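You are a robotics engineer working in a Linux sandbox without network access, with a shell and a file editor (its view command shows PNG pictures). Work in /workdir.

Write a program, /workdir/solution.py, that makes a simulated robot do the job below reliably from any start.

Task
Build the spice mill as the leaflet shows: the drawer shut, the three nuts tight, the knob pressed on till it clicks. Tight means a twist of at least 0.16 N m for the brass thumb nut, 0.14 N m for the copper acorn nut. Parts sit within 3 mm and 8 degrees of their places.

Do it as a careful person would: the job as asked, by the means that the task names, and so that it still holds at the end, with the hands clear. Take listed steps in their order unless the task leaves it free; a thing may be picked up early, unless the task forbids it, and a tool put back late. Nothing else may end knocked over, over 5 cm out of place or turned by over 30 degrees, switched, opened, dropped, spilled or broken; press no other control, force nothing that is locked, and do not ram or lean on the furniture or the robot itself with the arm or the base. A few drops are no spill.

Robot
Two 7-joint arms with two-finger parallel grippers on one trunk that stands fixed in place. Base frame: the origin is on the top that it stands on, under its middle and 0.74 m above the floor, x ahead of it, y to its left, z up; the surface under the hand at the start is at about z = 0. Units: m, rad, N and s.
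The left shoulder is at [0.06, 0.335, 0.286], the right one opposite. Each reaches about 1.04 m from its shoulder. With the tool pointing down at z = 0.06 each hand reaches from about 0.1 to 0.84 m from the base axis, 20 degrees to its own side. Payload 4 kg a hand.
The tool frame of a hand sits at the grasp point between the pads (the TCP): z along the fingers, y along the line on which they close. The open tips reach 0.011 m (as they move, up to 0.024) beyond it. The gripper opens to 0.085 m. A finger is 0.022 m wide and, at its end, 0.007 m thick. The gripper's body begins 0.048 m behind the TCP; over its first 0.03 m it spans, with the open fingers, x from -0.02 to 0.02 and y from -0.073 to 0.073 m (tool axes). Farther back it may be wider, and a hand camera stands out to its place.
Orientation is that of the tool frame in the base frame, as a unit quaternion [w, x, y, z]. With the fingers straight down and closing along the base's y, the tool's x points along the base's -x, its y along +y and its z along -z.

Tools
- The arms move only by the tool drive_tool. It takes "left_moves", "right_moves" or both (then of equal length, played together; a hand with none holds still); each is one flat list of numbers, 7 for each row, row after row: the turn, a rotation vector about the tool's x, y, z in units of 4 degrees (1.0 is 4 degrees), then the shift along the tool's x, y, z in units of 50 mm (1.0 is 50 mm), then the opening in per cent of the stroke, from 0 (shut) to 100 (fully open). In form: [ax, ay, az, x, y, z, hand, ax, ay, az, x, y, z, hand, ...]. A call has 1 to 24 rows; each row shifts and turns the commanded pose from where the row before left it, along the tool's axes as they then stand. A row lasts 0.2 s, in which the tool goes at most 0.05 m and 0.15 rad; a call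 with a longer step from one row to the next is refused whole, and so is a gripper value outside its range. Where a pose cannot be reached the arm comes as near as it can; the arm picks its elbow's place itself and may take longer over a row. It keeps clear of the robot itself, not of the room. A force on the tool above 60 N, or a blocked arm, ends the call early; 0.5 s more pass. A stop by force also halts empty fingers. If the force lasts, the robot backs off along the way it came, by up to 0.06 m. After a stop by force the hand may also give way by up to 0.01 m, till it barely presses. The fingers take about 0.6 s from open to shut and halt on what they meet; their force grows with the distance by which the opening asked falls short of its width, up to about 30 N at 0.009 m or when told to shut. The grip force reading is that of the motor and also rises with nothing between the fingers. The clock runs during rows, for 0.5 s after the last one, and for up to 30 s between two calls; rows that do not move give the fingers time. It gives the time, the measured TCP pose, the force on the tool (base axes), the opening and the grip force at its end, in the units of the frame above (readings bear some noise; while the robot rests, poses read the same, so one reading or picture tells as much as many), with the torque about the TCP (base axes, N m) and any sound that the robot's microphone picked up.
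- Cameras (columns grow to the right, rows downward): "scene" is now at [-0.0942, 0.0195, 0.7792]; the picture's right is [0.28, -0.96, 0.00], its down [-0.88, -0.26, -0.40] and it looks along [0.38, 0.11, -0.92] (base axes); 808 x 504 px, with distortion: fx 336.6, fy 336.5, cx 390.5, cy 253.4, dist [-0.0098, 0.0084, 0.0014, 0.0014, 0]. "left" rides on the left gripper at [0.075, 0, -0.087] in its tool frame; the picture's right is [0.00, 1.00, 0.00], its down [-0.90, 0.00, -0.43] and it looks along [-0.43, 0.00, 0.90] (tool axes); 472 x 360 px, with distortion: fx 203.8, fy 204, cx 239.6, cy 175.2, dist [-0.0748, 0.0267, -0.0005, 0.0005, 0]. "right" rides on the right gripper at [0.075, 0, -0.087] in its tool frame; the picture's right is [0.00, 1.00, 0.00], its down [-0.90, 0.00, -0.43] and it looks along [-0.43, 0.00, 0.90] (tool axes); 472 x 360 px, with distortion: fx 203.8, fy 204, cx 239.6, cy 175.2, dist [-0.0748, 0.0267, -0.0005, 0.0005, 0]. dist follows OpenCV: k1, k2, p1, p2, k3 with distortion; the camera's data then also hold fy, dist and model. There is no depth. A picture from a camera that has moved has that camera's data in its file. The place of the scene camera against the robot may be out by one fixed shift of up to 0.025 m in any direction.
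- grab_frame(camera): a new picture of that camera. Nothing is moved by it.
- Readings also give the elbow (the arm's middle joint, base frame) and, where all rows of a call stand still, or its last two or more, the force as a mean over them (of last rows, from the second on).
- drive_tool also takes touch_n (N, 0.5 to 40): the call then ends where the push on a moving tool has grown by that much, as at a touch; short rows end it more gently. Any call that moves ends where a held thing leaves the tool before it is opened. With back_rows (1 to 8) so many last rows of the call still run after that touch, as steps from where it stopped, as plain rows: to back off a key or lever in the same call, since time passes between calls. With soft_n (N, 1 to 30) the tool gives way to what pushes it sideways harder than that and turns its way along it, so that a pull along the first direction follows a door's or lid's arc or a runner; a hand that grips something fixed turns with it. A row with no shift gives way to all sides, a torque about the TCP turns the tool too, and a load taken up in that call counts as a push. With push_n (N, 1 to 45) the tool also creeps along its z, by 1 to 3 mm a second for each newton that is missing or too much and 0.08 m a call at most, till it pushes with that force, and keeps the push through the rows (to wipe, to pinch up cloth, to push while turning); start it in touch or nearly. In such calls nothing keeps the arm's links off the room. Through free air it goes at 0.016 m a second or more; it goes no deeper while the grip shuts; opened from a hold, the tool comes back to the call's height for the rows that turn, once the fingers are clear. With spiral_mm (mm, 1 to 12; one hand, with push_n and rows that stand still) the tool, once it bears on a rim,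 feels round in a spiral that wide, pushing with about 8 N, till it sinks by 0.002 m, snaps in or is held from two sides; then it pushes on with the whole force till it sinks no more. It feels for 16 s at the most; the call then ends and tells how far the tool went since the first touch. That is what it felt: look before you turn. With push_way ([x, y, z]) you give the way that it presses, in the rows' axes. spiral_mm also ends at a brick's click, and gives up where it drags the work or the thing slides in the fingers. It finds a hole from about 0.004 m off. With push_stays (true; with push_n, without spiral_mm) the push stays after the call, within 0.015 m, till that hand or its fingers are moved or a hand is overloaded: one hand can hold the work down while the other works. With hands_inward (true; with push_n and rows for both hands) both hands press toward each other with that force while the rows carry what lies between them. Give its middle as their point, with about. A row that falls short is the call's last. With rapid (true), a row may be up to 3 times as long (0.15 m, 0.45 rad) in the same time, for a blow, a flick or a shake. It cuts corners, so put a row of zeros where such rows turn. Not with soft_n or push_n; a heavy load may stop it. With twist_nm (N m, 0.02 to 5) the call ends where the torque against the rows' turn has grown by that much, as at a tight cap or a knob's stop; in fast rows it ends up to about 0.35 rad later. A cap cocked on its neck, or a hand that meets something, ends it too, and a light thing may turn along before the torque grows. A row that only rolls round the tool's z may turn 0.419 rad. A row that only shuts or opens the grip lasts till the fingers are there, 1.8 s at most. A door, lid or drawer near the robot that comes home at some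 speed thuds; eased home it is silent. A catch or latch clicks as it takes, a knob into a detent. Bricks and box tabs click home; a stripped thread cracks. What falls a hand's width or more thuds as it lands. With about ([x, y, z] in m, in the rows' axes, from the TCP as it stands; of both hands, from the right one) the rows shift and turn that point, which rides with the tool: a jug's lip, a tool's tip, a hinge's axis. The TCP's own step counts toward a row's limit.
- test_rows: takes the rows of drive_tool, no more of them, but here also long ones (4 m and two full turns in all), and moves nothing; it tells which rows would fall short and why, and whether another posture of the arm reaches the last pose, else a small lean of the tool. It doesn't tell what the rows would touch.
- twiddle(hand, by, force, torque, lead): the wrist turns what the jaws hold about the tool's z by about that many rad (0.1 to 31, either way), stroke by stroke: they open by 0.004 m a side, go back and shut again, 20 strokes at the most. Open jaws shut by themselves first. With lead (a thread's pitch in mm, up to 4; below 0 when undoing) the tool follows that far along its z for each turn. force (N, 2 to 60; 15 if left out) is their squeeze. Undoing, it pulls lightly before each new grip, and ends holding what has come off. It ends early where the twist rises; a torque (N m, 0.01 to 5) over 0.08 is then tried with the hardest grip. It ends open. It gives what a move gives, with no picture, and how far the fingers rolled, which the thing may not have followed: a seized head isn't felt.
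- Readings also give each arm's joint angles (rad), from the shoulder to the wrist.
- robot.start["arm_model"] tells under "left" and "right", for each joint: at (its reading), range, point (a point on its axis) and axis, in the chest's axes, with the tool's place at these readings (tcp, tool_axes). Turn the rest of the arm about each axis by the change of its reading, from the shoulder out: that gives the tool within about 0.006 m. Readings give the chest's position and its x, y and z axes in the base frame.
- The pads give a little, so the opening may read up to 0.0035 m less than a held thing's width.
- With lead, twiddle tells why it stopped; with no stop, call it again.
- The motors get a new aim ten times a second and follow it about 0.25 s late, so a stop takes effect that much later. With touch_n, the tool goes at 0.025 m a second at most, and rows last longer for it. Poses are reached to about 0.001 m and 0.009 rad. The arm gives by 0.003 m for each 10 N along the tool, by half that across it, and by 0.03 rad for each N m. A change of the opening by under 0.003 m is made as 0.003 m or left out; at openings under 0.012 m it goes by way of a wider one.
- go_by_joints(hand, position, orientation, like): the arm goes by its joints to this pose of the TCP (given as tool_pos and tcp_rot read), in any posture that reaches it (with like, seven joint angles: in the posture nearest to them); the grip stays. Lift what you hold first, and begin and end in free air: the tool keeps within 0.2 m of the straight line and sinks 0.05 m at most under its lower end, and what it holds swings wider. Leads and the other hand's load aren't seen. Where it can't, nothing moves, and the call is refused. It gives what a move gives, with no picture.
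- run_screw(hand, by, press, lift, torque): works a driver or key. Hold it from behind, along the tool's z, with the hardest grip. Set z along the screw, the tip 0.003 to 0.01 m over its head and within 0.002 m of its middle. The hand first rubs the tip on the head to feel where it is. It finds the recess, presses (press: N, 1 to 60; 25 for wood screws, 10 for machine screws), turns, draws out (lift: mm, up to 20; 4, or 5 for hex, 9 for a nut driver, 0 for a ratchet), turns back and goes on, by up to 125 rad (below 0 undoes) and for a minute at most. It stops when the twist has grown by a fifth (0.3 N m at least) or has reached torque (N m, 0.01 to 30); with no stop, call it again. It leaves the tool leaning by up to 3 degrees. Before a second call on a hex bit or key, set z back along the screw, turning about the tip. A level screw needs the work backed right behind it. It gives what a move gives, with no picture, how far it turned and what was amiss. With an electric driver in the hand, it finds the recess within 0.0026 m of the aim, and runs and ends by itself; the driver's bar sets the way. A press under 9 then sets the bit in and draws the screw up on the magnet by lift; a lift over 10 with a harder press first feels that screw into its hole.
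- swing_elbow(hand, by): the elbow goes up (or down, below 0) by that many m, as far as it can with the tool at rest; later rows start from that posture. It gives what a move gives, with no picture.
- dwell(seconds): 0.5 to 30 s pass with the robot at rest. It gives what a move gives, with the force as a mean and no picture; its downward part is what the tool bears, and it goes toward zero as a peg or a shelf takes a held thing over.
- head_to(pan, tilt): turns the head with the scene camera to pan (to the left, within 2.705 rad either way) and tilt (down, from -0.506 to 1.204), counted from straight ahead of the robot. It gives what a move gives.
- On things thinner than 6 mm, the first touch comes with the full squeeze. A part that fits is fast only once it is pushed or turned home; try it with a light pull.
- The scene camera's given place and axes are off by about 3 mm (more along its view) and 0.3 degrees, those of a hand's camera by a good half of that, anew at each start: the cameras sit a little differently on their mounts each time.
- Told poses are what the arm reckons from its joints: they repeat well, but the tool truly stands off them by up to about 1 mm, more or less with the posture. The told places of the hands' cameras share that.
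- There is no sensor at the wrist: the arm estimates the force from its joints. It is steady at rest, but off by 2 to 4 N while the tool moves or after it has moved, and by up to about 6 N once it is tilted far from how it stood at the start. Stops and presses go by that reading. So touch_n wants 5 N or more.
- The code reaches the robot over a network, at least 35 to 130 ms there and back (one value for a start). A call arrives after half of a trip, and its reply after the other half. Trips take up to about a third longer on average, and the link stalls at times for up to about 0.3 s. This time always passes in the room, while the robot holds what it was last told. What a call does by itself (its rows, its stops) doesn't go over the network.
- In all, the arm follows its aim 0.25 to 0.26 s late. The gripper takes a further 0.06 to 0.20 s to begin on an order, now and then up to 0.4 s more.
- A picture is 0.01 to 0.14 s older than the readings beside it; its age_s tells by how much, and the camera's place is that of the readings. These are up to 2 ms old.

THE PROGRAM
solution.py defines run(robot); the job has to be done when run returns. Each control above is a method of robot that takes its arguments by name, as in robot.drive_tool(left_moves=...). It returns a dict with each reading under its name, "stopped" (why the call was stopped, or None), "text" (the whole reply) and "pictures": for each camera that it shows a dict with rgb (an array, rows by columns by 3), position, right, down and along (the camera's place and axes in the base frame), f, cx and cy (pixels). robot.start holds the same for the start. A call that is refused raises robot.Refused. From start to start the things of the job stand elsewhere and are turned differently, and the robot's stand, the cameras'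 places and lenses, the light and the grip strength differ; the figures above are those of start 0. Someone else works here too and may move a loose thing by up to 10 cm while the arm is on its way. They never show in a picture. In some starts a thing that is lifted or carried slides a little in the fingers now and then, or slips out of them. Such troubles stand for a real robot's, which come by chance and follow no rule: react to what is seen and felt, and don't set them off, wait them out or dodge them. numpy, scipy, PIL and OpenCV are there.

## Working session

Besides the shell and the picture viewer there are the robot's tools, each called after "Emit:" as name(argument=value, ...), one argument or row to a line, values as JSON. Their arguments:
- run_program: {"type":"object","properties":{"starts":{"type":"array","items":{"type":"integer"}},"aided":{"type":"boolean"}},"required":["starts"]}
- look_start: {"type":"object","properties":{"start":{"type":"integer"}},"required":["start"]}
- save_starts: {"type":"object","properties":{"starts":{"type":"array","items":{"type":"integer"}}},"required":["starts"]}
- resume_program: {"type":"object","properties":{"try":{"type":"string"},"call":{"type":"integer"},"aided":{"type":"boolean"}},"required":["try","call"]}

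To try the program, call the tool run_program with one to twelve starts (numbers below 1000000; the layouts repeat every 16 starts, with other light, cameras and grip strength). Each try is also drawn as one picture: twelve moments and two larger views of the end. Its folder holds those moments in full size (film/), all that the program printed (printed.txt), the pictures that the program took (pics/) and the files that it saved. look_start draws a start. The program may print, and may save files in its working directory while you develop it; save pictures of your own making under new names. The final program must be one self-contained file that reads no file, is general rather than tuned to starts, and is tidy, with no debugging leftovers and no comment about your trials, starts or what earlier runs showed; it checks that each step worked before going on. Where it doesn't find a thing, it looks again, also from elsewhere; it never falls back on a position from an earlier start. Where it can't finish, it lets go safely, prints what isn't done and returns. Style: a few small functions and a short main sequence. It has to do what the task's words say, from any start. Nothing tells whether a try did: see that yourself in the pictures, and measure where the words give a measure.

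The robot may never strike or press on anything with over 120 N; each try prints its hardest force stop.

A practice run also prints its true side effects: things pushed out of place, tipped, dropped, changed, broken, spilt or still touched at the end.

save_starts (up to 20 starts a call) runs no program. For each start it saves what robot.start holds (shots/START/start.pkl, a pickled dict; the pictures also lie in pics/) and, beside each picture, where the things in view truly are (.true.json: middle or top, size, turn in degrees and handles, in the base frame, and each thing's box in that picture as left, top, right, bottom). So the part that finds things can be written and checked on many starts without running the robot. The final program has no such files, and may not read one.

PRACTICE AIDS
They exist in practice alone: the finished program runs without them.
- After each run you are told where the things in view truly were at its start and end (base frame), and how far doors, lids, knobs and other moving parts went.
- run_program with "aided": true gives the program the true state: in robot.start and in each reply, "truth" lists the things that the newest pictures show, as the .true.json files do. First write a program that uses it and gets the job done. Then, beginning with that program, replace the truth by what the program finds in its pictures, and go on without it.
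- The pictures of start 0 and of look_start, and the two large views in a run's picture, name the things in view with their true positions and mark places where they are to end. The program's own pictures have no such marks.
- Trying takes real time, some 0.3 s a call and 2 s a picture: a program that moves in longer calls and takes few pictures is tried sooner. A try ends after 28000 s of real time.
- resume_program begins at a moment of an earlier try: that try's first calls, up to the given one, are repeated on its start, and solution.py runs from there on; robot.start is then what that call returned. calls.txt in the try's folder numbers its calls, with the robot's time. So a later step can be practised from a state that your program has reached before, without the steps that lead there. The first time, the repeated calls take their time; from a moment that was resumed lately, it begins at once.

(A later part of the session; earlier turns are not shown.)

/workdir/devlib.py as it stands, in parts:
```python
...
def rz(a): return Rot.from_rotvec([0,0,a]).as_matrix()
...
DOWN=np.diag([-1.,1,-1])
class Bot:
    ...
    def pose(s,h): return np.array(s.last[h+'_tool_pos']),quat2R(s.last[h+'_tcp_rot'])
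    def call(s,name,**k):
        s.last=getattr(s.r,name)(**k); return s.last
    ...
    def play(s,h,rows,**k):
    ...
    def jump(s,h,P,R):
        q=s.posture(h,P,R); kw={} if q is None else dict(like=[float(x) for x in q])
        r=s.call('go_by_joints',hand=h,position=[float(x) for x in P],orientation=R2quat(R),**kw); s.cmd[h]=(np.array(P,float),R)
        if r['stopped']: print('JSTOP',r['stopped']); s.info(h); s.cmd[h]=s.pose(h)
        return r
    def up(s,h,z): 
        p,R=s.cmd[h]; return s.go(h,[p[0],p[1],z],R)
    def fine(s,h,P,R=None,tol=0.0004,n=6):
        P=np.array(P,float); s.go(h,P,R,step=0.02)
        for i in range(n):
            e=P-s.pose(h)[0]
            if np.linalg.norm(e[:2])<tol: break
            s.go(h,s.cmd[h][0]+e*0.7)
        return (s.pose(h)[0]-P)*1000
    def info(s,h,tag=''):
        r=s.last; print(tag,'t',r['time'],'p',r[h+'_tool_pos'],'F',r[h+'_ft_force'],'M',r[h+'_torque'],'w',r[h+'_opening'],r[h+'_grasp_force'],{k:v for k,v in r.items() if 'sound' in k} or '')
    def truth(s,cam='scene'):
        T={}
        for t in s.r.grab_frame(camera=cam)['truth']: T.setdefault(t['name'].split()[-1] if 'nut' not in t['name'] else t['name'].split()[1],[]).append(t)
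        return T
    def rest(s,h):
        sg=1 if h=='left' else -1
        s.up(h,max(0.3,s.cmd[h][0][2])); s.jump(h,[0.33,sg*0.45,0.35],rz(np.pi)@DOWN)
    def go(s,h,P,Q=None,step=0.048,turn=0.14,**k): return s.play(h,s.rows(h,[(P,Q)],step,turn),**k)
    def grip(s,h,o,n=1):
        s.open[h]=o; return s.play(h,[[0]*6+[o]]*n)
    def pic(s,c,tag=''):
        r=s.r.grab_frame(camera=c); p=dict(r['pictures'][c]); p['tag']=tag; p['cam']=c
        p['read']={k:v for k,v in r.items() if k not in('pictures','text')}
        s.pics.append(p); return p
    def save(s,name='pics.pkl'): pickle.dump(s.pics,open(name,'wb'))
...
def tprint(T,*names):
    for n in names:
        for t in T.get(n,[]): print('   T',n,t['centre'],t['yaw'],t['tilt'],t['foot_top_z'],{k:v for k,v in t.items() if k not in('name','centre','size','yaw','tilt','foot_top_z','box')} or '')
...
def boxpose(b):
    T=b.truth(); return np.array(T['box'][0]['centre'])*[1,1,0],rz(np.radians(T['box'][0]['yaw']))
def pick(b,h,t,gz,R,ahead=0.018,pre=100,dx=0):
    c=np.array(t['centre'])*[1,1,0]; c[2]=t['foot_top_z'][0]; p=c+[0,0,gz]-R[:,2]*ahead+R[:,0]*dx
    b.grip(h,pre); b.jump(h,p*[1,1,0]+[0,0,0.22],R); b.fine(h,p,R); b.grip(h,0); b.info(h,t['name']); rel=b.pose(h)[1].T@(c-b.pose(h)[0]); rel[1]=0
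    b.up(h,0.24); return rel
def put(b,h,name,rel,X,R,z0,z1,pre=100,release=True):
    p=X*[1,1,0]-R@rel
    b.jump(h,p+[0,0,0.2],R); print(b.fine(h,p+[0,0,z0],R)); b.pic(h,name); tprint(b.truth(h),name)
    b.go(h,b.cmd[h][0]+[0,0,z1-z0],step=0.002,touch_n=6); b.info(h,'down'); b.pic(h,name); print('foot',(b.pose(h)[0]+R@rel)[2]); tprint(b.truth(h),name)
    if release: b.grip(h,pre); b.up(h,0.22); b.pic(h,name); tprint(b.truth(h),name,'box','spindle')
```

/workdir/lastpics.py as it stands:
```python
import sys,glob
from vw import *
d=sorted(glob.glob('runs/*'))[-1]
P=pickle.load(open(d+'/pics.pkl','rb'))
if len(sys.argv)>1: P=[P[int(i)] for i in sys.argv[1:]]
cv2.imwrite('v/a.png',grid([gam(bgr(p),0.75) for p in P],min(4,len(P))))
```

Emit:
resume_program(
  try="010_start13",
  call=80,
  aided=true,
)

```text
start 13: the program ran to its end; ended at 244 s after 110 calls; force stops 0; side effects: none; picture: runs/011_start13/film.png
truly, at the start (base frame, m): wooden mill box middle [0.447, 0.107, 0.064], turned -90.0 degrees; small wooden drawer middle [0.289, 0.063, 0.02], turned -124.0 degrees; steel burr spindle middle [0.299, -0.251, 0.013], turned 138.0 degrees; iron burr ring middle [0.326, 0.212, 0.011], turned 83.0 degrees; brass hopper middle [0.446, 0.251, 0.019], turned 24.0 degrees; brass bridge bar middle [0.343, -0.166, 0.022], turned -86.0 degrees; copper pillar middle [0.321, -0.026, 0.02], turned -156.0 degrees; copper pillar middle [0.167, 0.102, 0.02], turned 84.0 degrees; steel crank middle [0.563, -0.242, 0.012], turned 13.0 degrees; brass thumb nut middle [0.499, -0.185, 0.008], turned -96.0 degrees; brass thumb nut middle [0.127, 0.036, 0.008], turned -5.0 degrees; copper acorn nut middle [0.181, -0.148, 0.012], turned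 -49.0 degrees; black crank knob middle [0.2, -0.207, 0.016], turned 120.0 degrees; leaflet middle [0.632, 0.013, 0.133], turned -87.0 degrees; wooden parts board middle [0.392, -0.176, 0.011], turned -87.0 degrees
truly, at the end (base frame, m): wooden mill box middle [0.452, 0.105, 0.064], turned -89.0 degrees; small wooden drawer middle [0.434, 0.106, 0.028], turned -89.0 degrees; steel burr spindle middle [0.452, 0.106, 0.102], turned -102.0 degrees; iron burr ring middle [0.452, 0.106, 0.071], turned 4.0 degrees; brass hopper middle [0.451, 0.106, 0.094], turned 0.0 degrees; brass bridge bar middle [0.452, 0.105, 0.117], turned -89.0 degrees; copper pillar middle [0.453, 0.055, 0.092], turned -156.0 degrees; copper pillar middle [0.452, 0.156, 0.092], turned -92.0 degrees; steel crank middle [0.563, -0.242, 0.012], turned 13.0 degrees; brass thumb nut middle [0.499, -0.185, 0.008], turned -96.0 degrees; brass thumb nut middle [0.127, 0.036, 0.008], turned -5.0 degrees; copper acorn nut middle [0.181, -0.148, 0.012], turned -49.0 degrees; black crank knob middle [0.2, -0.207, 0.016], turned 120.0 degrees; wooden parts board middle [0.393, -0.177, 0.011], turned -86.0 degrees
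.452, 0.106, 0.094] 0.0 0 [0.075, 0.112] 
   T hopper [0.452, 0.106, 0.094] 0.0 0 [0.075, 0.112] 
   T box [0.452, 0.105, 0.064] -89.0 0 [0.0, 0.127] 
   T spindle [0.452, 0.105, 0.102] -102.0 0 [0.046, 0.159] 
copper pillar t 163.2 p [0.3213, -0.0256, 0.0424] F [0.3, -0.7, 1.1] M [-0.06, 0.0, -0.01] w 0.0167 26.7 
[-0.1726  0.0118 -0.601 ]
   T pillar [0.452, 0.055, 0.15] -156.0 0 [0.13, 0.17] 
   T pillar [0.167, 0.102, 0.02] 84.0 0 [0.0, 0.041] 
STOP stopped in row 7 (left hand): the force on the tool changed by as much as was asked; the commanded pose now li
down t 178.4 p [0.4533, 0.0547, 0.1145] F [0.2, 0.3, 1.9] M [0.04, 0.11, 0.03] w 0.0167 27.0 
foot 0.0720990380725491
   T pillar [0.453, 0.054, 0.092] -156.0 0 [0.072, 0.113] 
   T pillar [0.167, 0.102, 0.02] 84.0 0 [0.0, 0.041] 
   T pillar [0.453, 0.054, 0.092] -156.0 0 [0.072, 0.113] 
   T pillar [0.167, 0.102, 0.02] 84.0 0 [0.0, 0.041] 
   T box [0.452, 0.105, 0.064] -89.0 0 [0.0, 0.127] 
   T spindle [0.452, 0.105, 0.102] -103.0 0 [0.046, 0.159] 
copper pillar t 187.7 p [0.1671, 0.1023, 0.042] F [0.7, -0.6, 0.6] M [0.03, 0.2, -0.08] w 0.0161 27.2 
[-0.1274  0.0891 -0.2007]
   T pillar [0.453, 0.054, 0.092] -156.0 0 [0.072, 0.113] 
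   T pillar [0.45, 0.156, 0.149] -91.0 0 [0.129, 0.17] 
STOP stopped in row 7 (left hand): the force on the tool changed by as much as was asked; the commanded pose now li
down t 205.7 p [0.4513, 0.1545, 0.1151] F [0.9, -2.1, 1.6] M [0.23, 0.1, -0.01] w 0.0156 27.2 
foot 0.07309931899706111
   T pillar [0.453, 0.055, 0.092] -156.0 0 [0.072, 0.113] 
   T pillar [0.451, 0.156, 0.092] -91.0 0 [0.072, 0.113] 
   T pillar [0.453, 0.055, 0.092] -156.0 0 [0.072, 0.113] 
   T pillar [0.451, 0.156, 0.092] -91.0 0 [0.072, 0.113] 
   T box [0.452, 0.105, 0.064] -89.0 0 [0.0, 0.127] 
   T spindle [0.452, 0.106, 0.102] -102.0 0 [0.046, 0.159] 
brass bridge bar t 227.6 p [0.3437, -0.167, 0.0413] F [-1.9, -0.9, 0.7] M [0.09, -0.25, 0.03] w 0.0205 26.5 
[0.1015 0.3138 0.2001]
   T bar [0.452, 0.105, 0.133] -89.0 0 [0.129, 0.137] 
STOP stopped in row 12 (right hand): the force on the tool changed by as much as was asked; the commanded pose now 
down t 236.6 p [0.4524, 0.1056, 0.1368] F [0.1, -0.1, 1.1] M [0.05, -0.13, 0.12] w 0.0205 26.4 
foot 0.11350012189614449
   T bar [0.452, 0.105, 0.117] -89.0 1 [0.113, 0.121] 
   T bar [0.452, 0.105, 0.117] -89.0 0 [0.113, 0.121] 
   T box [0.452, 0.105, 0.064] -89.0 0 [0.0, 0.127] 
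   T spindle [0.452, 0.106, 0.102] -102.0 0 [0.046, 0.159]
```

```bash
cd /workdir; python3 lastpics.py 0 1 3 4 6 7 12 13;  head -22 runs/011_start13/printed.txt | cut -c1-150; tail -1 runs/011_start13/calls.txt
```

```text
iron burr ring t 121.3 p [0.3261, 0.2049, 0.0299] F [0.1, -0.6, 0.5] M [-0.11, 0.04, 0.04] w 0.0493 26.8 
[-0.3501  0.1291  0.1227]
   T ring [0.45, 0.107, 0.091] 5.0 0 [0.08, 0.102] 
STOP stopped in row 7 (left hand): the force on the tool changed by as much as was asked; the commanded pose now li
down t 132.2 p [0.4449, 0.1048, 0.1014] F [4.0, -1.3, 1.2] M [-0.03, 0.59, 0.12] w 0.0493 26.9 
foot 0.07152274137658149
   T ring [0.451, 0.106, 0.082] 5.0 0 [0.071, 0.094] 
   T ring [0.453, 0.105, 0.071] 4.0 0 [0.06, 0.082] 
   T box [0.452, 0.105, 0.064] -89.0 0 [0.0, 0.127] 
   T spindle [0.452, 0.105, 0.102] -102.0 0 [0.046, 0.159] 
brass hopper t 142.9 p [0.4456, 0.2509, 0.0459] F [0.1, -2.0, 0.5] M [0.27, 0.04, 0.18] w 0.0704 27.2 
[ 0.3     0.103  -0.1005]
   T hopper [0.452, 0.107, 0.108] 0.0 0 [0.09, 0.127] 
STOP stopped in row 11 (left hand): the force on the tool changed by as much as was asked; the commanded pose now l
down t 152.4 p [0.4519, 0.1063, 0.121] F [0.8, -2.1, 1.3] M [0.44, 0.18, 0.0] w 0.0704 26.8 
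foot 0.07509952789382306
   T hopper [0.452, 0.106, 0.094] 0.0 0 [0.075, 0.112] 
   T hopper [0.452, 0.106, 0.094] 0.0 0 [0.075, 0.112] 
   T box [0.452, 0.105, 0.064] -89.0 0 [0.0, 0.127] 
   T spindle [0.452, 0.105, 0.102] -102.0 0 [0.046, 0.159] 
copper pillar t 163.2 p [0.3213, -0.0256, 0.0424] F [0.3, -0.7, 1.1] M [-0.06, 0.0, -0.01] w 0.0167 26.7 
[-0.1726  0.0118 -0.601 ]
190 243.7 s go_by_joints
```

View /workdir/v/a.png

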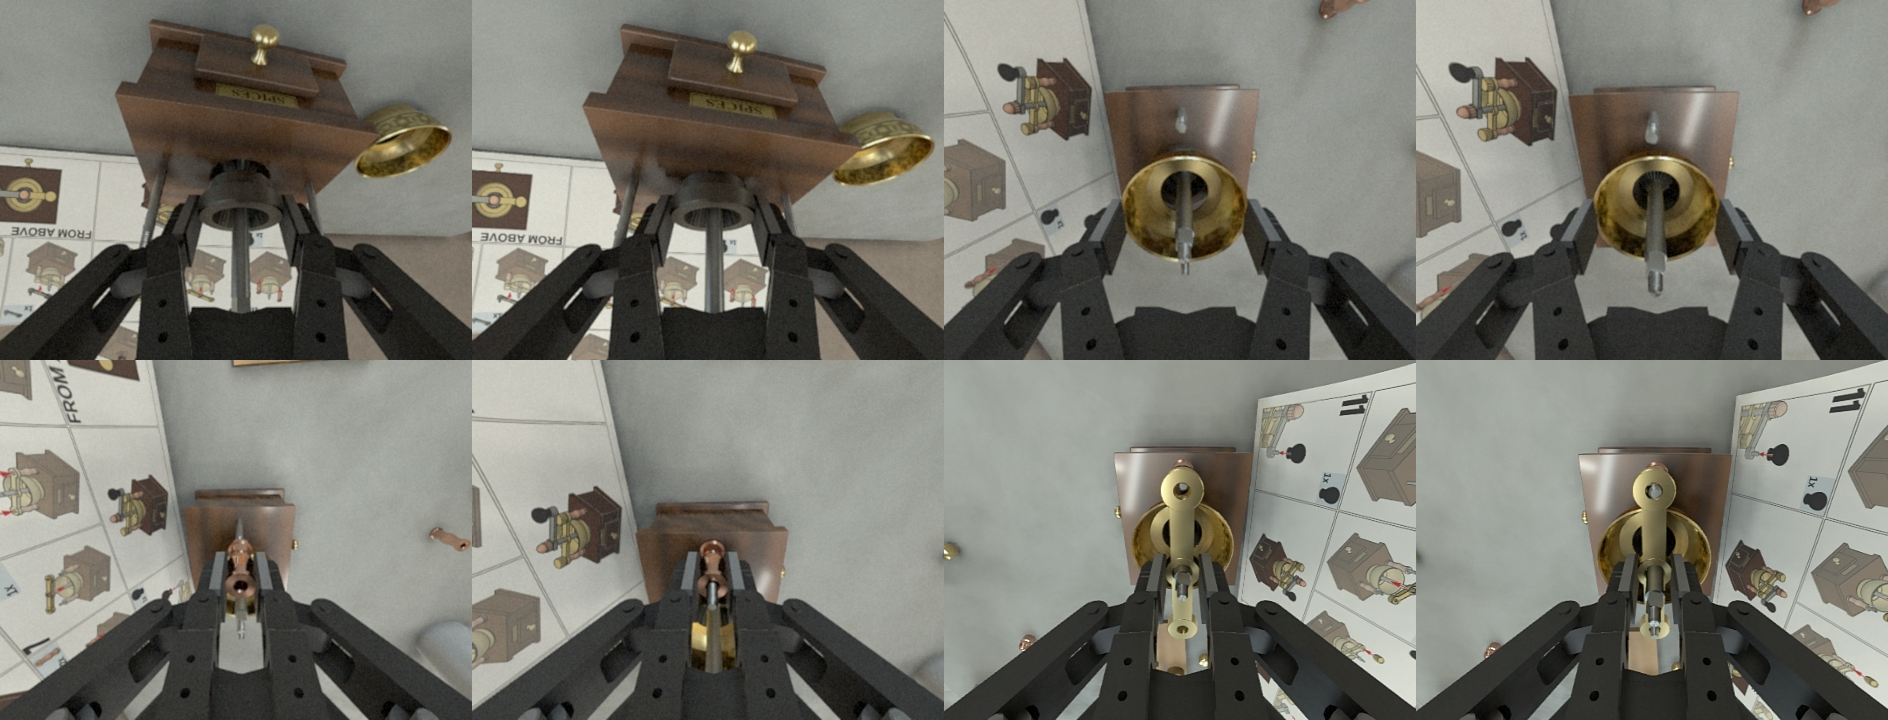

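```bash
cd /workdir
cat > e4.py <<'E'
def run(robot):
    b=Bot(robot); T=b.truth(); h='left'; B,Rb=boxpose(b)
    b.grip(h,60); R=rz(np.pi/2)@DOWN; b.jump(h,B+[0,0,0.25],R)
    b.grip(h,100); b.go(h,B+[0,0,0.125]); b.go(h,B+[0,0,0.088],step=0.002,touch_n=6); b.info(h,'palm'); b.up(h,0.25)
    for h,k,sx in[('left',1,-1),('right',0,1)]:
        B,Rb=boxpose(b)
        rel=pick(b,h,T['thumb'][k],0.0075,rz(np.pi if k else 2)@DOWN,0.0205,50)
        put(b,h,'thumb',rel,B+Rb@[sx*0.05,0,0],rz(np.pi)@DOWN,0.131,0.118,release=False)
        for i in range(2):
            r=b.call('twiddle',hand=h,by=31,lead=1.0,torque=0.22); print([l for l in r['text'].split('\n') if not l.startswith(('left_','right_','chest','head'))]); print(list(r.keys())[14:]); b.info(h); tprint(b.truth(h),'thumb','box')
        b.cmd[h]=b.pose(h); b.open[h]=r[h+'_opening']/0.000853; b.pic(h,'nut'); b.up(h,0.25); b.rest(h)
    b.save()
E
cat devlib.py e4.py > solution.py
```

```text
(no output)
```

Emit:
resume_program(
  try="011_start13",
  call=190,
  aided=true,
)

```text
start 13: the program ran to its end; ended at 588 s after 60 calls; force stops 0; side effects: none; picture: runs/012_start13/film.png
truly, at the start (base frame, m): wooden mill box middle [0.447, 0.107, 0.064], turned -90.0 degrees; small wooden drawer middle [0.289, 0.063, 0.02], turned -124.0 degrees; steel burr spindle middle [0.299, -0.251, 0.013], turned 138.0 degrees; iron burr ring middle [0.326, 0.212, 0.011], turned 83.0 degrees; brass hopper middle [0.446, 0.251, 0.019], turned 24.0 degrees; brass bridge bar middle [0.343, -0.166, 0.022], turned -86.0 degrees; copper pillar middle [0.321, -0.026, 0.02], turned -156.0 degrees; copper pillar middle [0.167, 0.102, 0.02], turned 84.0 degrees; steel crank middle [0.563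, -0.242, 0.012], turned 13.0 degrees; brass thumb nut middle [0.499, -0.185, 0.008], turned -96.0 degrees; brass thumb nut middle [0.127, 0.036, 0.008], turned -5.0 degrees; copper acorn nut middle [0.181, -0.148, 0.012], turned -49.0 degrees; black crank knob middle [0.2, -0.207, 0.016], turned 120.0 degrees; leaflet middle [0.632, 0.013, 0.133], turned -87.0 degrees; wooden parts board middle [0.392, -0.176, 0.011], turned -87.0 degrees
truly, at the end (base frame, m): wooden mill box middle [0.451, 0.104, 0.064], turned -89.0 degrees; small wooden drawer middle [0.433, 0.104, 0.028], turned -89.0 degrees; steel burr spindle middle [0.451, 0.104, 0.102], turned -103.0 degrees; iron burr ring middle [0.451, 0.104, 0.071], turned 4.0 degrees; brass hopper middle [0.451, 0.105, 0.094], turned 0.0 degrees; brass bridge bar middle [0.451, 0.104, 0.117], turned -89.0 degrees; copper pillar middle [0.452, 0.053, 0.092], turned -156.0 degrees; copper pillar middle [0.45, 0.154, 0.092], turned -92.0 degrees; steel crank middle [0.563, -0.242, 0.012], turned 13.0 degrees; brass thumb nut middle [0.452, 0.054, 0.129], turned -14.0 degrees; brass thumb nut middle [0.451, 0.154, 0.129], turned -64.0 degrees; copper acorn nut middle [0.181, -0.148, 0.012], turned -49.0 degrees; black crank knob middle [0.2, -0.207, 0.016], turned 120.0 degrees; wooden parts board middle [0.394, -0.177, 0.011], turned -86.0 degrees
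pictures']
 t 340.8 p [0.4511, 0.1552, 0.1528] F [1.9, -1.3, 1.3] M [0.11, 0.28, 0.06] w 0.0343 0.1 
   T thumb [0.499, -0.185, 0.008] -96.0 0 [0.0, 0.015] 
   T thumb [0.451, 0.155, 0.131] 116.0 0 [0.124, 0.139] 
   T box [0.451, 0.105, 0.064] -89.0 0 [0.0, 0.127] 
['time: 411.7', 'fingers rolled: 15.708', 'strokes: 6']
['right_ft_force', 'right_mean force', 'right_torque', 'right_opening', 'right_grasp_force', 'right_joint angles', 'right_elbow', 'chest position', 'chest axes', 'head pan, tilt', 'fingers rolled', 'strokes', 'truth', 'pictures']
 t 411.7 p [0.4512, 0.1551, 0.1507] F [1.1, -0.7, 0.3] M [-0.03, 0.15, -0.07] w 0.0343 0.0 
   T thumb [0.499, -0.185, 0.008] -96.0 0 [0.0, 0.015] 
   T thumb [0.451, 0.155, 0.129] -64.0 0 [0.121, 0.136] 
   T box [0.451, 0.105, 0.064] -89.0 0 [0.0, 0.127] 
brass thumb nut t 433.6 p [0.4989, -0.1852, 0.0279] F [-0.4, -0.9, -0.6] M [0.25, -0.04, 0.01] w 0.0229 26.5 
[0.3406 0.0924 0.4001]
   T thumb [0.452, 0.054, 0.139] -32.0 0 [0.131, 0.146] 
   T thumb [0.451, 0.155, 0.129] -64.0 0 [0.121, 0.136] 
STOP stopped in row 4 (right hand): the force on the tool changed by as much as was asked; the commanded pose now l
down t 444.4 p [0.4528, 0.0549, 0.1547] F [-0.4, 1.0, 1.8] M [-0.03, -0.09, -0.02] w 0.0229 26.6 
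foot 0.12680010305296924
   T thumb [0.452, 0.054, 0.134] -32.0 0 [0.127, 0.142] 
   T thumb [0.451, 0.154, 0.129] -64.0 0 [0.121, 0.136] 
['time: 504.6', 'fingers rolled: 15.184', 'strokes: 6']
['right_ft_force', 'right_mean force', 'right_torque', 'right_opening', 'right_grasp_force', 'right_joint angles', 'right_elbow', 'chest position', 'chest axes', 'head pan, tilt', 'fingers rolled', 'strokes', 'truth', 'pictures']
 t 504.6 p [0.453, 0.0544, 0.1533] F [-0.4, 0.1, -0.6] M [0.04, 0.02, -0.1] w 0.0348 0.1 
   T thumb [0.452, 0.054, 0.132] 175.0 0 [0.124, 0.139] 
   T thumb [0.451, 0.154, 0.129] -64.0 0 [0.121, 0.136] 
   T box [0.451, 0.104, 0.064] -89.0 0 [0.0, 0.127] 
['time: 574.7', 'fingers rolled: 15.708', 'strokes: 6']
['right_ft_force', 'right_mean force', 'right_torque', 'right_opening', 'right_grasp_force', 'right_joint angles', 'right_elbow', 'chest position', 'chest axes', 'head pan, tilt', 'fingers rolled', 'strokes', 'truth', 'pictures']
 t 574.7 p [0.4528, 0.0538, 0.1525] F [-0.4, 1.0, 0.2] M [-0.02, -0.08, -0.01] w 0.0341 0.0 
   T thumb [0.452, 0.054, 0.129] -14.0 0 [0.122, 0.137] 
   T thumb [0.451, 0.154, 0.129] -64.0 0 [0.121, 0.136] 
   T box [0.451, 0.104, 0.064] -89.0 0 [0.0, 0.127]
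```

```bash
cd /workdir; head -24 runs/012_start13/printed.txt | cut -c1-700; tail -1 runs/012_start13/calls.txt
```

```text
STOP stopped in row 10 (left hand): the force on the tool changed by as much as was asked; the commanded pose now l
palm t 252.8 p [0.4517, 0.1048, 0.1107] F [0.3, -0.6, 1.4] M [0.04, 0.08, 0.01] w 0.0847 0.0 
brass thumb nut t 266.8 p [0.127, 0.036, 0.0279] F [0.7, -1.4, 0.0] M [0.08, 0.08, 0.01] w 0.0229 26.9 
[-0.1832  0.3076  0.1001]
   T thumb [0.499, -0.185, 0.008] -96.0 0 [0.0, 0.015] 
   T thumb [0.451, 0.156, 0.138] -6.0 1 [0.131, 0.146] 
STOP stopped in row 4 (left hand): the force on the tool changed by as much as was asked; the commanded pose now li
down t 278.5 p [0.4514, 0.1552, 0.1547] F [2.1, -2.6, 0.6] M [0.39, 0.38, 0.0] w 0.0229 27.0 
foot 0.1268001115997768
   T thumb [0.499, -0.185, 0.008] -96.0 0 [0.0, 0.015] 
   T thumb [0.451, 0.156, 0.134] -6.0 0 [0.127, 0.142] 
['time: 340.8', 'fingers rolled: 16.755', 'strokes: 6']
['right_ft_force', 'right_mean force', 'right_torque', 'right_opening', 'right_grasp_force', 'right_joint angles', 'right_elbow', 'chest position', 'chest axes', 'head pan, tilt', 'fingers rolled', 'strokes', 'truth', 'pictures']
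 t 340.8 p [0.4511, 0.1552, 0.1528] F [1.9, -1.3, 1.3] M [0.11, 0.28, 0.06] w 0.0343 0.1 
   T thumb [0.499, -0.185, 0.008] -96.0 0 [0.0, 0.015] 
   T thumb [0.451, 0.155, 0.131] 116.0 0 [0.124, 0.139] 
   T box [0.451, 0.105, 0.064] -89.0 0 [0.0, 0.127] 
['time: 411.7', 'fingers rolled: 15.708', 'strokes: 6']
['right_ft_force', 'right_mean force', 'right_torque', 'right_opening', 'right_grasp_force', 'right_joint angles', 'right_elbow', 'chest position', 'chest axes', 'head pan, tilt', 'fingers rolled', 'strokes', 'truth', 'pictures']
 t 411.7 p [0.4512, 0.1551, 0.1507] F [1.1, -0.7, 0.3] M [-0.03, 0.15, -0.07] w 0.0343 0.0 
   T thumb [0.499, -0.185, 0.008] -96.0 0 [0.0, 0.015] 
   T thumb [0.451, 0.155, 0.129] -64.0 0 [0.121, 0.136] 
   T box [0.451, 0.105, 0.064] -89.0 0 [0.0, 0.127] 
brass thumb nut t 433.6 p [0.4989, -0.1852, 0.0279] F [-0.4, -0.9, -0.6] M [0.25, -0.04, 0.01] w 0.0229 26.5 
250 587.8 s go_by_joints
```

```bash
cd /workdir
cat >> devlib.py <<'E'
def extra(r): return [l for l in r['text'].split('\n') if not l.startswith(('left_','right_','chest','head','time'))],r['stopped']
def twid(b,h,name,**k):
    r=b.call('twiddle',hand=h,**k); print(extra(r)); b.info(h); tprint(b.truth(h),name,'box','spindle')
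    b.cmd[h]=b.pose(h); b.open[h]=r[h+'_opening']/0.000853; return r
E
cat > e5.py <<'E'
def run(robot):
    b=Bot(robot); T=b.truth(); h='right'
    for sx in(-1,1):
        B,Rb=boxpose(b); R=rz(np.pi)@DOWN; p=B+Rb@[sx*0.05,0,0.149]
        b.grip(h,40); b.jump(h,p+[0,0,0.08],R); b.fine(h,p)
        twid(b,h,'thumb',by=31,lead=1.0,torque=0.22)
        b.up(h,0.23); b.jump(h,p+[0,0,0.08],R); B,Rb=boxpose(b); b.fine(h,B+Rb@[sx*0.05,0,0.149]); b.grip(h,0); b.info(h,'grip')
        for i in range(4):
            r=b.play(h,[[0,0,0.5,0,0,0,0]]*2+[[0]*7]*2); b.info(h,'turn'); tprint(b.truth(h),'thumb','box')
        b.grip(h,40); b.up(h,0.23)
    b.save()
E
cat devlib.py e5.py > solution.py
```

```text
(no output)
```

Emit:
resume_program(
  try="012_start13",
  call=250,
  aided=true,
)

```text
start 13: the program ran to its end; ended at 696 s after 54 calls; force stops 0; side effects: none; picture: runs/013_start13/film.png
truly, at the start (base frame, m): wooden mill box middle [0.447, 0.107, 0.064], turned -90.0 degrees; small wooden drawer middle [0.289, 0.063, 0.02], turned -124.0 degrees; steel burr spindle middle [0.299, -0.251, 0.013], turned 138.0 degrees; iron burr ring middle [0.326, 0.212, 0.011], turned 83.0 degrees; brass hopper middle [0.446, 0.251, 0.019], turned 24.0 degrees; brass bridge bar middle [0.343, -0.166, 0.022], turned -86.0 degrees; copper pillar middle [0.321, -0.026, 0.02], turned -156.0 degrees; copper pillar middle [0.167, 0.102, 0.02], turned 84.0 degrees; steel crank middle [0.563, -0.242, 0.012], turned 13.0 degrees; brass thumb nut middle [0.499, -0.185, 0.008], turned -96.0 degrees; brass thumb nut middle [0.127, 0.036, 0.008], turned -5.0 degrees; copper acorn nut middle [0.181, -0.148, 0.012], turned -49.0 degrees; black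 crank knob middle [0.2, -0.207, 0.016], turned 120.0 degrees; leaflet middle [0.632, 0.013, 0.133], turned -87.0 degrees; wooden parts board middle [0.392, -0.176, 0.011], turned -87.0 degrees
truly, at the end (base frame, m): wooden mill box middle [0.451, 0.1, 0.064], turned -89.0 degrees; small wooden drawer middle [0.433, 0.1, 0.028], turned -89.0 degrees; steel burr spindle middle [0.451, 0.1, 0.102], turned -103.0 degrees; iron burr ring middle [0.451, 0.1, 0.071], turned 3.0 degrees; brass hopper middle [0.451, 0.101, 0.094], turned 0.0 degrees; brass bridge bar middle [0.451, 0.1, 0.117], turned -89.0 degrees; copper pillar middle [0.452, 0.049, 0.092], turned -156.0 degrees; copper pillar middle [0.45, 0.15, 0.092], turned -92.0 degrees; steel crank middle [0.563, -0.242, 0.012], turned 13.0 degrees; brass thumb nut middle [0.452, 0.05, 0.128], turned 26.0 degrees; brass thumb nut middle [0.451, 0.15, 0.128], turned 58.0 degrees; copper acorn nut middle [0.181, -0.148, 0.012], turned -49.0 degrees; black crank knob middle [0.2, -0.207, 0.016], turned 120.0 degrees; leaflet middle [0.632, 0.013, 0.133], turned -87.0 degrees; wooden parts board middle [0.394, -0.177, 0.011], turned -86.0 degrees
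137] 
   T thumb [0.45, 0.152, 0.128] 58.0 0 [0.121, 0.136] 
   T box [0.451, 0.102, 0.064] -89.0 0 [0.0, 0.127] 
turn t 635.3 p [0.4499, 0.1532, 0.149] F [0.3, 2.5, -1.0] M [-0.1, 0.04, 0.04] w 0.0229 26.8 
   T thumb [0.452, 0.052, 0.129] -14.0 0 [0.122, 0.137] 
   T thumb [0.45, 0.152, 0.128] 58.0 0 [0.121, 0.136] 
   T box [0.451, 0.102, 0.064] -89.0 0 [0.0, 0.127] 
turn t 636.7 p [0.4501, 0.1534, 0.1487] F [-2.0, -1.4, 0.4] M [0.28, -0.32, 0.02] w 0.0229 26.4 
   T thumb [0.452, 0.052, 0.129] -14.0 0 [0.122, 0.137] 
   T thumb [0.45, 0.152, 0.128] 58.0 0 [0.121, 0.136] 
   T box [0.451, 0.102, 0.064] -89.0 0 [0.0, 0.127] 
turn t 638.1 p [0.4502, 0.1532, 0.1485] F [-0.9, -1.3, 0.3] M [0.28, -0.14, 0.06] w 0.0229 27.0 
   T thumb [0.452, 0.052, 0.129] -14.0 0 [0.122, 0.137] 
   T thumb [0.45, 0.152, 0.128] 58.0 0 [0.121, 0.136] 
   T box [0.451, 0.102, 0.064] -89.0 0 [0.0, 0.127] 
(['fingers rolled: 5.341', 'strokes: 4', 'stopped: the twist at the wrist rose to the torque asked for'], 'the twist at the wrist rose to the torque asked for')
 t 678.6 p [0.4528, 0.0522, 0.1488] F [-1.9, -0.5, 0.6] M [0.16, -0.2, -0.03] w 0.0348 0.0 
   T thumb [0.452, 0.051, 0.128] 26.0 0 [0.121, 0.136] 
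   T thumb [0.45, 0.151, 0.128] 58.0 0 [0.121, 0.136] 
   T box [0.451, 0.101, 0.064] -89.0 0 [0.0, 0.127] 
   T spindle [0.451, 0.101, 0.102] -103.0 0 [0.046, 0.159] 
grip t 687.9 p [0.4521, 0.0516, 0.1493] F [-0.7, 2.1, -0.4] M [0.26, -0.15, 0.09] w 0.0229 26.6 
turn t 689.2 p [0.4516, 0.0516, 0.1492] F [-1.6, 0.6, -0.1] M [0.31, -0.17, 0.13] w 0.0229 26.9 
   T thumb [0.452, 0.05, 0.128] 26.0 0 [0.121, 0.136] 
   T thumb [0.451, 0.15, 0.128] 58.0 0 [0.121, 0.136] 
   T box [0.451, 0.1, 0.064] -89.0 0 [0.0, 0.127] 
turn t 690.6 p [0.4514, 0.0515, 0.1489] F [-2.0, 4.8, -1.4] M [-0.2, -0.12, 0.02] w 0.0229 26.8 
   T thumb [0.452, 0.05, 0.128] 26.0 0 [0.121, 0.136] 
   T thumb [0.451, 0.15, 0.128] 58.0 0 [0.121, 0.136] 
   T box [0.451, 0.1, 0.064] -89.0 0 [0.0, 0.127] 
turn t 692.0 p [0.4516, 0.0513, 0.1488] F [0.2, 3.9, -1.5] M [0.04, 0.02, 0.07] w 0.0224 26.7 
   T thumb [0.452, 0.05, 0.128] 26.0 0 [0.121, 0.136] 
   T thumb [0.451, 0.15, 0.128] 58.0 0 [0.121, 0.136] 
   T box [0.451, 0.1, 0.064] -89.0 0 [0.0, 0.127] 
turn t 693.4 p [0.4519, 0.0513, 0.1487] F [-1.6, 0.5, 0.2] M [0.09, -0.17, 0.07] w 0.0224 27.1 
   T thumb [0.452, 0.05, 0.128] 26.0 0 [0.121, 0.136] 
   T thumb [0.451, 0.15, 0.128] 58.0 0 [0.121, 0.136] 
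   T box [0.451, 0.1, 0.064] -89.0 0 [0.0, 0.127]
```

```bash
cd /workdir; head -26 runs/013_start13/printed.txt | cut -c1-400; tail -1 runs/013_start13/calls.txt
```

```text
(['fingers rolled: 4.294', 'strokes: 4', 'stopped: the twist at the wrist rose to the torque asked for'], 'the twist at the wrist rose to the torque asked for')
 t 626.6 p [0.4509, 0.1537, 0.1481] F [0.0, 1.0, 0.3] M [-0.12, 0.04, -0.06] w 0.0343 0.0 
   T thumb [0.452, 0.053, 0.129] -14.0 0 [0.122, 0.137] 
   T thumb [0.45, 0.153, 0.128] 59.0 0 [0.121, 0.136] 
   T box [0.451, 0.103, 0.064] -89.0 0 [0.0, 0.127] 
   T spindle [0.451, 0.103, 0.102] -103.0 0 [0.046, 0.159] 
grip t 632.6 p [0.4502, 0.1533, 0.149] F [-0.3, 1.4, -1.1] M [-0.05, -0.04, -0.09] w 0.0229 26.9 
turn t 633.9 p [0.45, 0.1535, 0.1492] F [0.2, 3.3, -1.0] M [0.09, -0.06, 0.14] w 0.0229 26.8 
   T thumb [0.452, 0.052, 0.129] -14.0 0 [0.122, 0.137] 
   T thumb [0.45, 0.152, 0.128] 58.0 0 [0.121, 0.136] 
   T box [0.451, 0.102, 0.064] -89.0 0 [0.0, 0.127] 
turn t 635.3 p [0.4499, 0.1532, 0.149] F [0.3, 2.5, -1.0] M [-0.1, 0.04, 0.04] w 0.0229 26.8 
   T thumb [0.452, 0.052, 0.129] -14.0 0 [0.122, 0.137] 
   T thumb [0.45, 0.152, 0.128] 58.0 0 [0.121, 0.136] 
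   T box [0.451, 0.102, 0.064] -89.0 0 [0.0, 0.127] 
turn t 636.7 p [0.4501, 0.1534, 0.1487] F [-2.0, -1.4, 0.4] M [0.28, -0.32, 0.02] w 0.0229 26.4 
   T thumb [0.452, 0.052, 0.129] -14.0 0 [0.122, 0.137] 
   T thumb [0.45, 0.152, 0.128] 58.0 0 [0.121, 0.136] 
   T box [0.451, 0.102, 0.064] -89.0 0 [0.0, 0.127] 
turn t 638.1 p [0.4502, 0.1532, 0.1485] F [-0.9, -1.3, 0.3] M [0.28, -0.14, 0.06] w 0.0229 27.0 
   T thumb [0.452, 0.052, 0.129] -14.0 0 [0.122, 0.137] 
   T thumb [0.45, 0.152, 0.128] 58.0 0 [0.121, 0.136] 
   T box [0.451, 0.102, 0.064] -89.0 0 [0.0, 0.127] 
(['fingers rolled: 5.341', 'strokes: 4', 'stopped: the twist at the wrist rose to the torque asked for'], 'the twist at the wrist rose to the torque asked for')
 t 678.6 p [0.4528, 0.0522, 0.1488] F [-1.9, -0.5, 0.6] M [0.16, -0.2, -0.03] w 0.0348 0.0 
   T thumb [0.452, 0.051, 0.128] 26.0 0 [0.121, 0.136] 
304 695.5 s drive_tool
```

```bash
cd /workdir; cat > e6.py <<'E'
def run(robot):
    b=Bot(robot); h='right'
    B,Rb=boxpose(b); R=rz(np.pi)@DOWN; p=B+Rb@[0.05,0,0.149]
    b.grip(h,40); b.jump(h,p+[0,0,0.08],R); b.fine(h,p)
    for by,tq in[(-1,0.17),(3,0.22),(3,0.3),(3,0.4),(3,0.6),(3,1.0),(-1,0.2),(-1,0.3),(-1,0.6)]:
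        r=b.call('twiddle',hand=h,by=by,lead=np.sign(by)*1.0,torque=tq); T=b.truth(h); print(by,tq,extra(r)[0],[(t['yaw']) for t in T['thumb']],T['box'][0]['centre'],T['box'][0]['yaw'],r['time'])
E
cat devlib.py e6.py > solution.py
```

```text
(no output)
```

Emit:
resume_program(
  try="013_start13",
  call=304,
  aided=true,
)

```text
start 13: the program ran to its end; ended at 837 s after 22 calls; force stops 0; side effects: none; picture: runs/014_start13/film.png
truly, at the start (base frame, m): wooden mill box middle [0.447, 0.107, 0.064], turned -90.0 degrees; small wooden drawer middle [0.289, 0.063, 0.02], turned -124.0 degrees; steel burr spindle middle [0.299, -0.251, 0.013], turned 138.0 degrees; iron burr ring middle [0.326, 0.212, 0.011], turned 83.0 degrees; brass hopper middle [0.446, 0.251, 0.019], turned 24.0 degrees; brass bridge bar middle [0.343, -0.166, 0.022], turned -86.0 degrees; copper pillar middle [0.321, -0.026, 0.02], turned -156.0 degrees; copper pillar middle [0.167, 0.102, 0.02], turned 84.0 degrees; steel crank middle [0.563, -0.242, 0.012], turned 13.0 degrees; brass thumb nut middle [0.499, -0.185, 0.008], turned -96.0 degrees; brass thumb nut middle [0.127, 0.036, 0.008], turned -5.0 degrees; copper acorn nut middle [0.181, -0.148, 0.012], turned -49.0 degrees; black crank knob middle [0.2, -0.207, 0.016], turned 120.0 degrees; leaflet middle [0.632, 0.013, 0.133], turned -87.0 degrees; wooden parts board middle [0.392, -0.176, 0.011], turned -87.0 degrees
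truly, at the end (base frame, m): wooden mill box middle [0.455, 0.003, 0.064], turned 92.0 degrees; small wooden drawer middle [0.472, 0.003, 0.028], turned 92.0 degrees; steel burr spindle middle [0.454, 0.003, 0.102], turned 79.0 degrees; iron burr ring middle [0.454, 0.002, 0.071], turned -175.0 degrees; brass hopper middle [0.455, 0.002, 0.094], turned -179.0 degrees; brass bridge bar middle [0.455, 0.003, 0.117], turned 92.0 degrees; copper pillar middle [0.453, 0.053, 0.092], turned 25.0 degrees; copper pillar middle [0.456, -0.047, 0.092], turned 90.0 degrees; steel crank middle [0.563, -0.242, 0.012], turned 13.0 degrees; brass thumb nut middle [0.452, 0.053, 0.128], turned -158.0 degrees; brass thumb nut middle [0.456, -0.047, 0.128], turned -121.0 degrees; copper acorn nut middle [0.181, -0.148, 0.012], turned -49.0 degrees; black crank knob middle [0.2, -0.207, 0.016], turned 120.0 degrees; leaflet middle [0.675, 0.005, 0.133], turned -93.0 degrees; wooden parts board middle [0.394, -0.177, 0.011], turned -86.0 degrees
-1 0.17 ['fingers rolled: -0.017', 'strokes: 2', 'stopped: the twist at the wrist rose to the torque asked for'] [26.0, 58.0] [0.451, 0.099, 0.064] -89.0 710.4
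3 0.22 ['fingers rolled: 0.384', 'strokes: 2', 'stopped: the twist at the wrist rose to the torque asked for'] [19.0, 52.0] [0.456, 0.099, 0.064] -95.0 723.0
3 0.3 ['fingers rolled: 0.035', 'strokes: 2', 'stopped: the twist at the wrist rose to the torque asked for'] [5.0, 41.0] [0.464, 0.098, 0.064] -106.0 734.5
3 0.4 ['fingers rolled: 3.002', 'strokes: 3'] [-23.0, 14.0] [0.483, 0.09, 0.064] -133.0 753.5
3 0.6 ['fingers rolled: 3.002', 'strokes: 2'] [-95.0, -57.0] [0.498, 0.036, 0.064] 156.0 771.8
3 1.0 ['fingers rolled: 3.002', 'strokes: 4'] [140.0, 179.0] [0.403, 0.024, 0.064] 31.0 804.1
-1 0.2 ['fingers rolled: -0.035', 'strokes: 2', 'stopped: the twist at the wrist rose to the torque asked for'] [139.0, 178.0] [0.402, 0.024, 0.064] 30.0 815.8
-1 0.3 ['fingers rolled: -0.995', 'strokes: 2'] [148.0, -174.0] [0.409, 0.016, 0.064] 39.0 830.1
-1 0.6 ['fingers rolled: -0.995', 'strokes: 1'] [-158.0, -121.0] [0.455, 0.003, 0.064] 92.0 837.1
```

```bash
cd /workdir
cat > e7.py <<'E'
def run(robot):
    b=Bot(robot); h='right'; T=b.truth(); B,Rb=boxpose(b)
    t=T['crank'][0]; R=rz(np.radians(t['yaw']))@DOWN
    rel=pick(b,h,t,0.004,R,0.0215,50)+[0.036,0,0]
    for k,dy in enumerate([30,15,8,0]):
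        T=b.truth(); sy=T['spindle'][0]['yaw']; S=np.array(T['spindle'][0]['centre'])*[1,1,0]
        R=rz(np.radians(sy+dy))@DOWN; p=S-R@rel
        b.jump(h,p+[0,0,0.2],R) if k==0 else None
        print(dy,b.fine(h,p+[0,0,0.163],R)); b.pic(h,'crank')
        b.go(h,b.cmd[h][0]-[0,0,0.023],step=0.002,touch_n=6); b.info(h,'down'); print('foot',(b.pose(h)[0]+R@rel)[2]); tprint(b.truth(h),'crank','spindle'); b.pic(h,'crank')
        if dy:
            r=b.play(h,[[0,0,0.75,0,0,0,0]]*int(dy/3+4),push_n=5,about=[float(x) for x in rel]); b.info(h,'turned'); tprint(b.truth(h),'crank','spindle'); b.up(h,0.19)
    r=b.play(h,[[0,0,-0.5,0,0,0,0]]*7,about=[float(x) for x in rel]); b.cmd[h]=b.pose(h); tprint(b.truth(h),'crank','spindle','box')
    b.grip(h,40); b.up(h,0.22); b.pic(h); tprint(b.truth(h),'crank','spindle','box'); b.rest(h); b.save()
E
cat devlib.py e7.py > solution.py
```

```text
(no output)
```

Emit:
resume_program(
  try="013_start13",
  call=304,
  aided=true,
)

```text
start 13: the program ran to its end; ended at 761 s after 58 calls; force stops 0; side effects: none; picture: runs/015_start13/film.png
truly, at the start (base frame, m): wooden mill box middle [0.447, 0.107, 0.064], turned -90.0 degrees; small wooden drawer middle [0.289, 0.063, 0.02], turned -124.0 degrees; steel burr spindle middle [0.299, -0.251, 0.013], turned 138.0 degrees; iron burr ring middle [0.326, 0.212, 0.011], turned 83.0 degrees; brass hopper middle [0.446, 0.251, 0.019], turned 24.0 degrees; brass bridge bar middle [0.343, -0.166, 0.022], turned -86.0 degrees; copper pillar middle [0.321, -0.026, 0.02], turned -156.0 degrees; copper pillar middle [0.167, 0.102, 0.02], turned 84.0 degrees; steel crank middle [0.563, -0.242, 0.012], turned 13.0 degrees; brass thumb nut middle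 [0.499, -0.185, 0.008], turned -96.0 degrees; brass thumb nut middle [0.127, 0.036, 0.008], turned -5.0 degrees; copper acorn nut middle [0.181, -0.148, 0.012], turned -49.0 degrees; black crank knob middle [0.2, -0.207, 0.016], turned 120.0 degrees; leaflet middle [0.632, 0.013, 0.133], turned -87.0 degrees; wooden parts board middle [0.392, -0.176, 0.011], turned -87.0 degrees
truly, at the end (base frame, m): wooden mill box middle [0.45, 0.098, 0.064], turned -89.0 degrees; small wooden drawer middle [0.432, 0.098, 0.028], turned -89.0 degrees; steel burr spindle middle [0.451, 0.098, 0.102], turned -123.0 degrees; iron burr ring middle [0.45, 0.098, 0.071], turned 3.0 degrees; brass hopper middle [0.45, 0.099, 0.094], turned 0.0 degrees; brass bridge bar middle [0.45, 0.098, 0.117], turned -89.0 degrees; copper pillar middle [0.451, 0.047, 0.092], turned -156.0 degrees; copper pillar middle [0.45, 0.148, 0.092], turned -92.0 degrees; steel crank middle [0.304, 0.06, 0.012], turned -23.0 degrees; brass thumb nut middle [0.451, 0.048, 0.128], turned 26.0 degrees; brass thumb nut middle [0.45, 0.148, 0.128], turned 58.0 degrees; copper acorn nut middle [0.181, -0.148, 0.012], turned -49.0 degrees; black crank knob middle [0.2, -0.207, 0.016], turned 120.0 degrees; wooden parts board middle [0.394, -0.177, 0.011], turned -86.0 degrees
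30 [-0.1205 -0.0891 -1.1001]
STOP stopped in row 11 (right hand): the force on the tool changed by as much as was asked; the commanded pose now 
down t 725.1 p [0.4619, 0.0661, 0.1759] F [-0.9, 1.1, 0.5] M [0.15, -0.1, 0.03] w 0.0121 27.1 
foot 0.149799853493783
   T crank [0.462, 0.063, 0.162] -73.0 3 [0.148, 0.176] 
   T spindle [0.451, 0.1, 0.102] -102.0 1 [0.046, 0.159] 
turned t 728.8 p [0.4364, 0.0682, 0.1665] F [-0.4, 3.1, 2.4] M [0.22, -0.32, 0.11] w 0.0121 26.6 
   T crank [0.435, 0.065, 0.153] -115.0 3 [0.138, 0.167] 
   T spindle [0.451, 0.099, 0.102] -112.0 1 [0.046, 0.159] 
15 [-0.9516 -0.1635 -0.2001]
STOP stopped in row 12 (right hand): the force on the tool changed by as much as was asked; the commanded pose now 
down t 738.0 p [0.4447, 0.0644, 0.1743] F [-0.6, 1.0, -1.1] M [0.05, -0.03, 0.0] w 0.0121 26.4 
foot 0.148199853493783
   T crank [0.444, 0.061, 0.16] -100.0 3 [0.146, 0.175] 
   T spindle [0.451, 0.098, 0.102] -114.0 1 [0.046, 0.159] 
turned t 740.5 p [0.4294, 0.0713, 0.167] F [0.2, 1.1, -0.7] M [0.54, -0.49, 0.04] w 0.0121 26.9 
   T crank [0.428, 0.068, 0.153] -127.0 3 [0.138, 0.167] 
   T spindle [0.45, 0.098, 0.102] -124.0 1 [0.046, 0.159] 
8 [-0.2929 -0.0882 -0.3001]
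STOP stopped in row 6 (right hand): the force on the tool changed by as much as was asked; the commanded pose now l
down t 745.0 p [0.4358, 0.0652, 0.182] F [-2.2, 1.0, 0.8] M [-0.05, -0.35, 0.12] w 0.0121 26.8 
foot 0.155899853493783
   T crank [0.434, 0.062, 0.168] -115.0 3 [0.153, 0.183] 
   T spindle [0.451, 0.098, 0.102] -123.0 0 [0.046, 0.159] 
turned t 746.9 p [0.4264, 0.0724, 0.1739] F [0.6, 1.3, 1.6] M [0.31, -0.28, -0.04] w 0.0121 27.0 
   T crank [0.424, 0.07, 0.16] -133.0 3 [0.146, 0.175] 
   T spindle [0.45, 0.097, 0.102] -123.0 1 [0.046, 0.159] 
0 [-0.0022 -0.322  -0.3001]
STOP stopped in row 7 (right hand): the force on the tool changed by as much as was asked; the commanded pose now l
down t 751.4 p [0.4316, 0.0679, 0.1818] F [0.0, 0.9, 0.1] M [-0.09, 0.03, 0.12] w 0.0121 26.8 
foot 0.15569985349378299
   T crank [0.43, 0.065, 0.168] -123.0 3 [0.153, 0.182] 
   T spindle [0.451, 0.098, 0.102] -123.0 0 [0.046, 0.159] 
   T crank [0.438, 0.061, 0.168] -109.0 3 [0.154, 0.183] 
   T spindle [0.451, 0.098, 0.102] -123.0 0 [0.046, 0.159] 
   T box [0.45, 0.098, 0.064] -89.0 0 [0.0, 0.127] 
   T crank [0.304, 0.06, 0.012] -23.0 0 [0.0, 0.024] 
   T spindle [0.451, 0.098, 0.102] -123.0 0 [0.046, 0.159] 
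   T box [0.45, 0.098, 0.064] -89.0 0 [0.0, 0.127]
```

```bash
cd /workdir; head -14 runs/015_start13/printed.txt | cut -c1-200; tail -1 runs/015_start13/calls.txt; python3 lastpics.py 0 1 7 8
```

```text
steel crank t 707.4 p [0.563, -0.2421, 0.0261] F [-0.9, -0.1, -0.3] M [0.09, -0.07, -0.03] w 0.0121 26.6 
30 [-0.1205 -0.0891 -1.1001]
STOP stopped in row 11 (right hand): the force on the tool changed by as much as was asked; the commanded pose now 
down t 725.1 p [0.4619, 0.0661, 0.1759] F [-0.9, 1.1, 0.5] M [0.15, -0.1, 0.03] w 0.0121 27.1 
foot 0.149799853493783
   T crank [0.462, 0.063, 0.162] -73.0 3 [0.148, 0.176] 
   T spindle [0.451, 0.1, 0.102] -102.0 1 [0.046, 0.159] 
turned t 728.8 p [0.4364, 0.0682, 0.1665] F [-0.4, 3.1, 2.4] M [0.22, -0.32, 0.11] w 0.0121 26.6 
   T crank [0.435, 0.065, 0.153] -115.0 3 [0.138, 0.167] 
   T spindle [0.451, 0.099, 0.102] -112.0 1 [0.046, 0.159] 
15 [-0.9516 -0.1635 -0.2001]
STOP stopped in row 12 (right hand): the force on the tool changed by as much as was asked; the commanded pose now 
down t 738.0 p [0.4447, 0.0644, 0.1743] F [-0.6, 1.0, -1.1] M [0.05, -0.03, 0.0] w 0.0121 26.4 
foot 0.148199853493783
362 760.7 s go_by_joints
```

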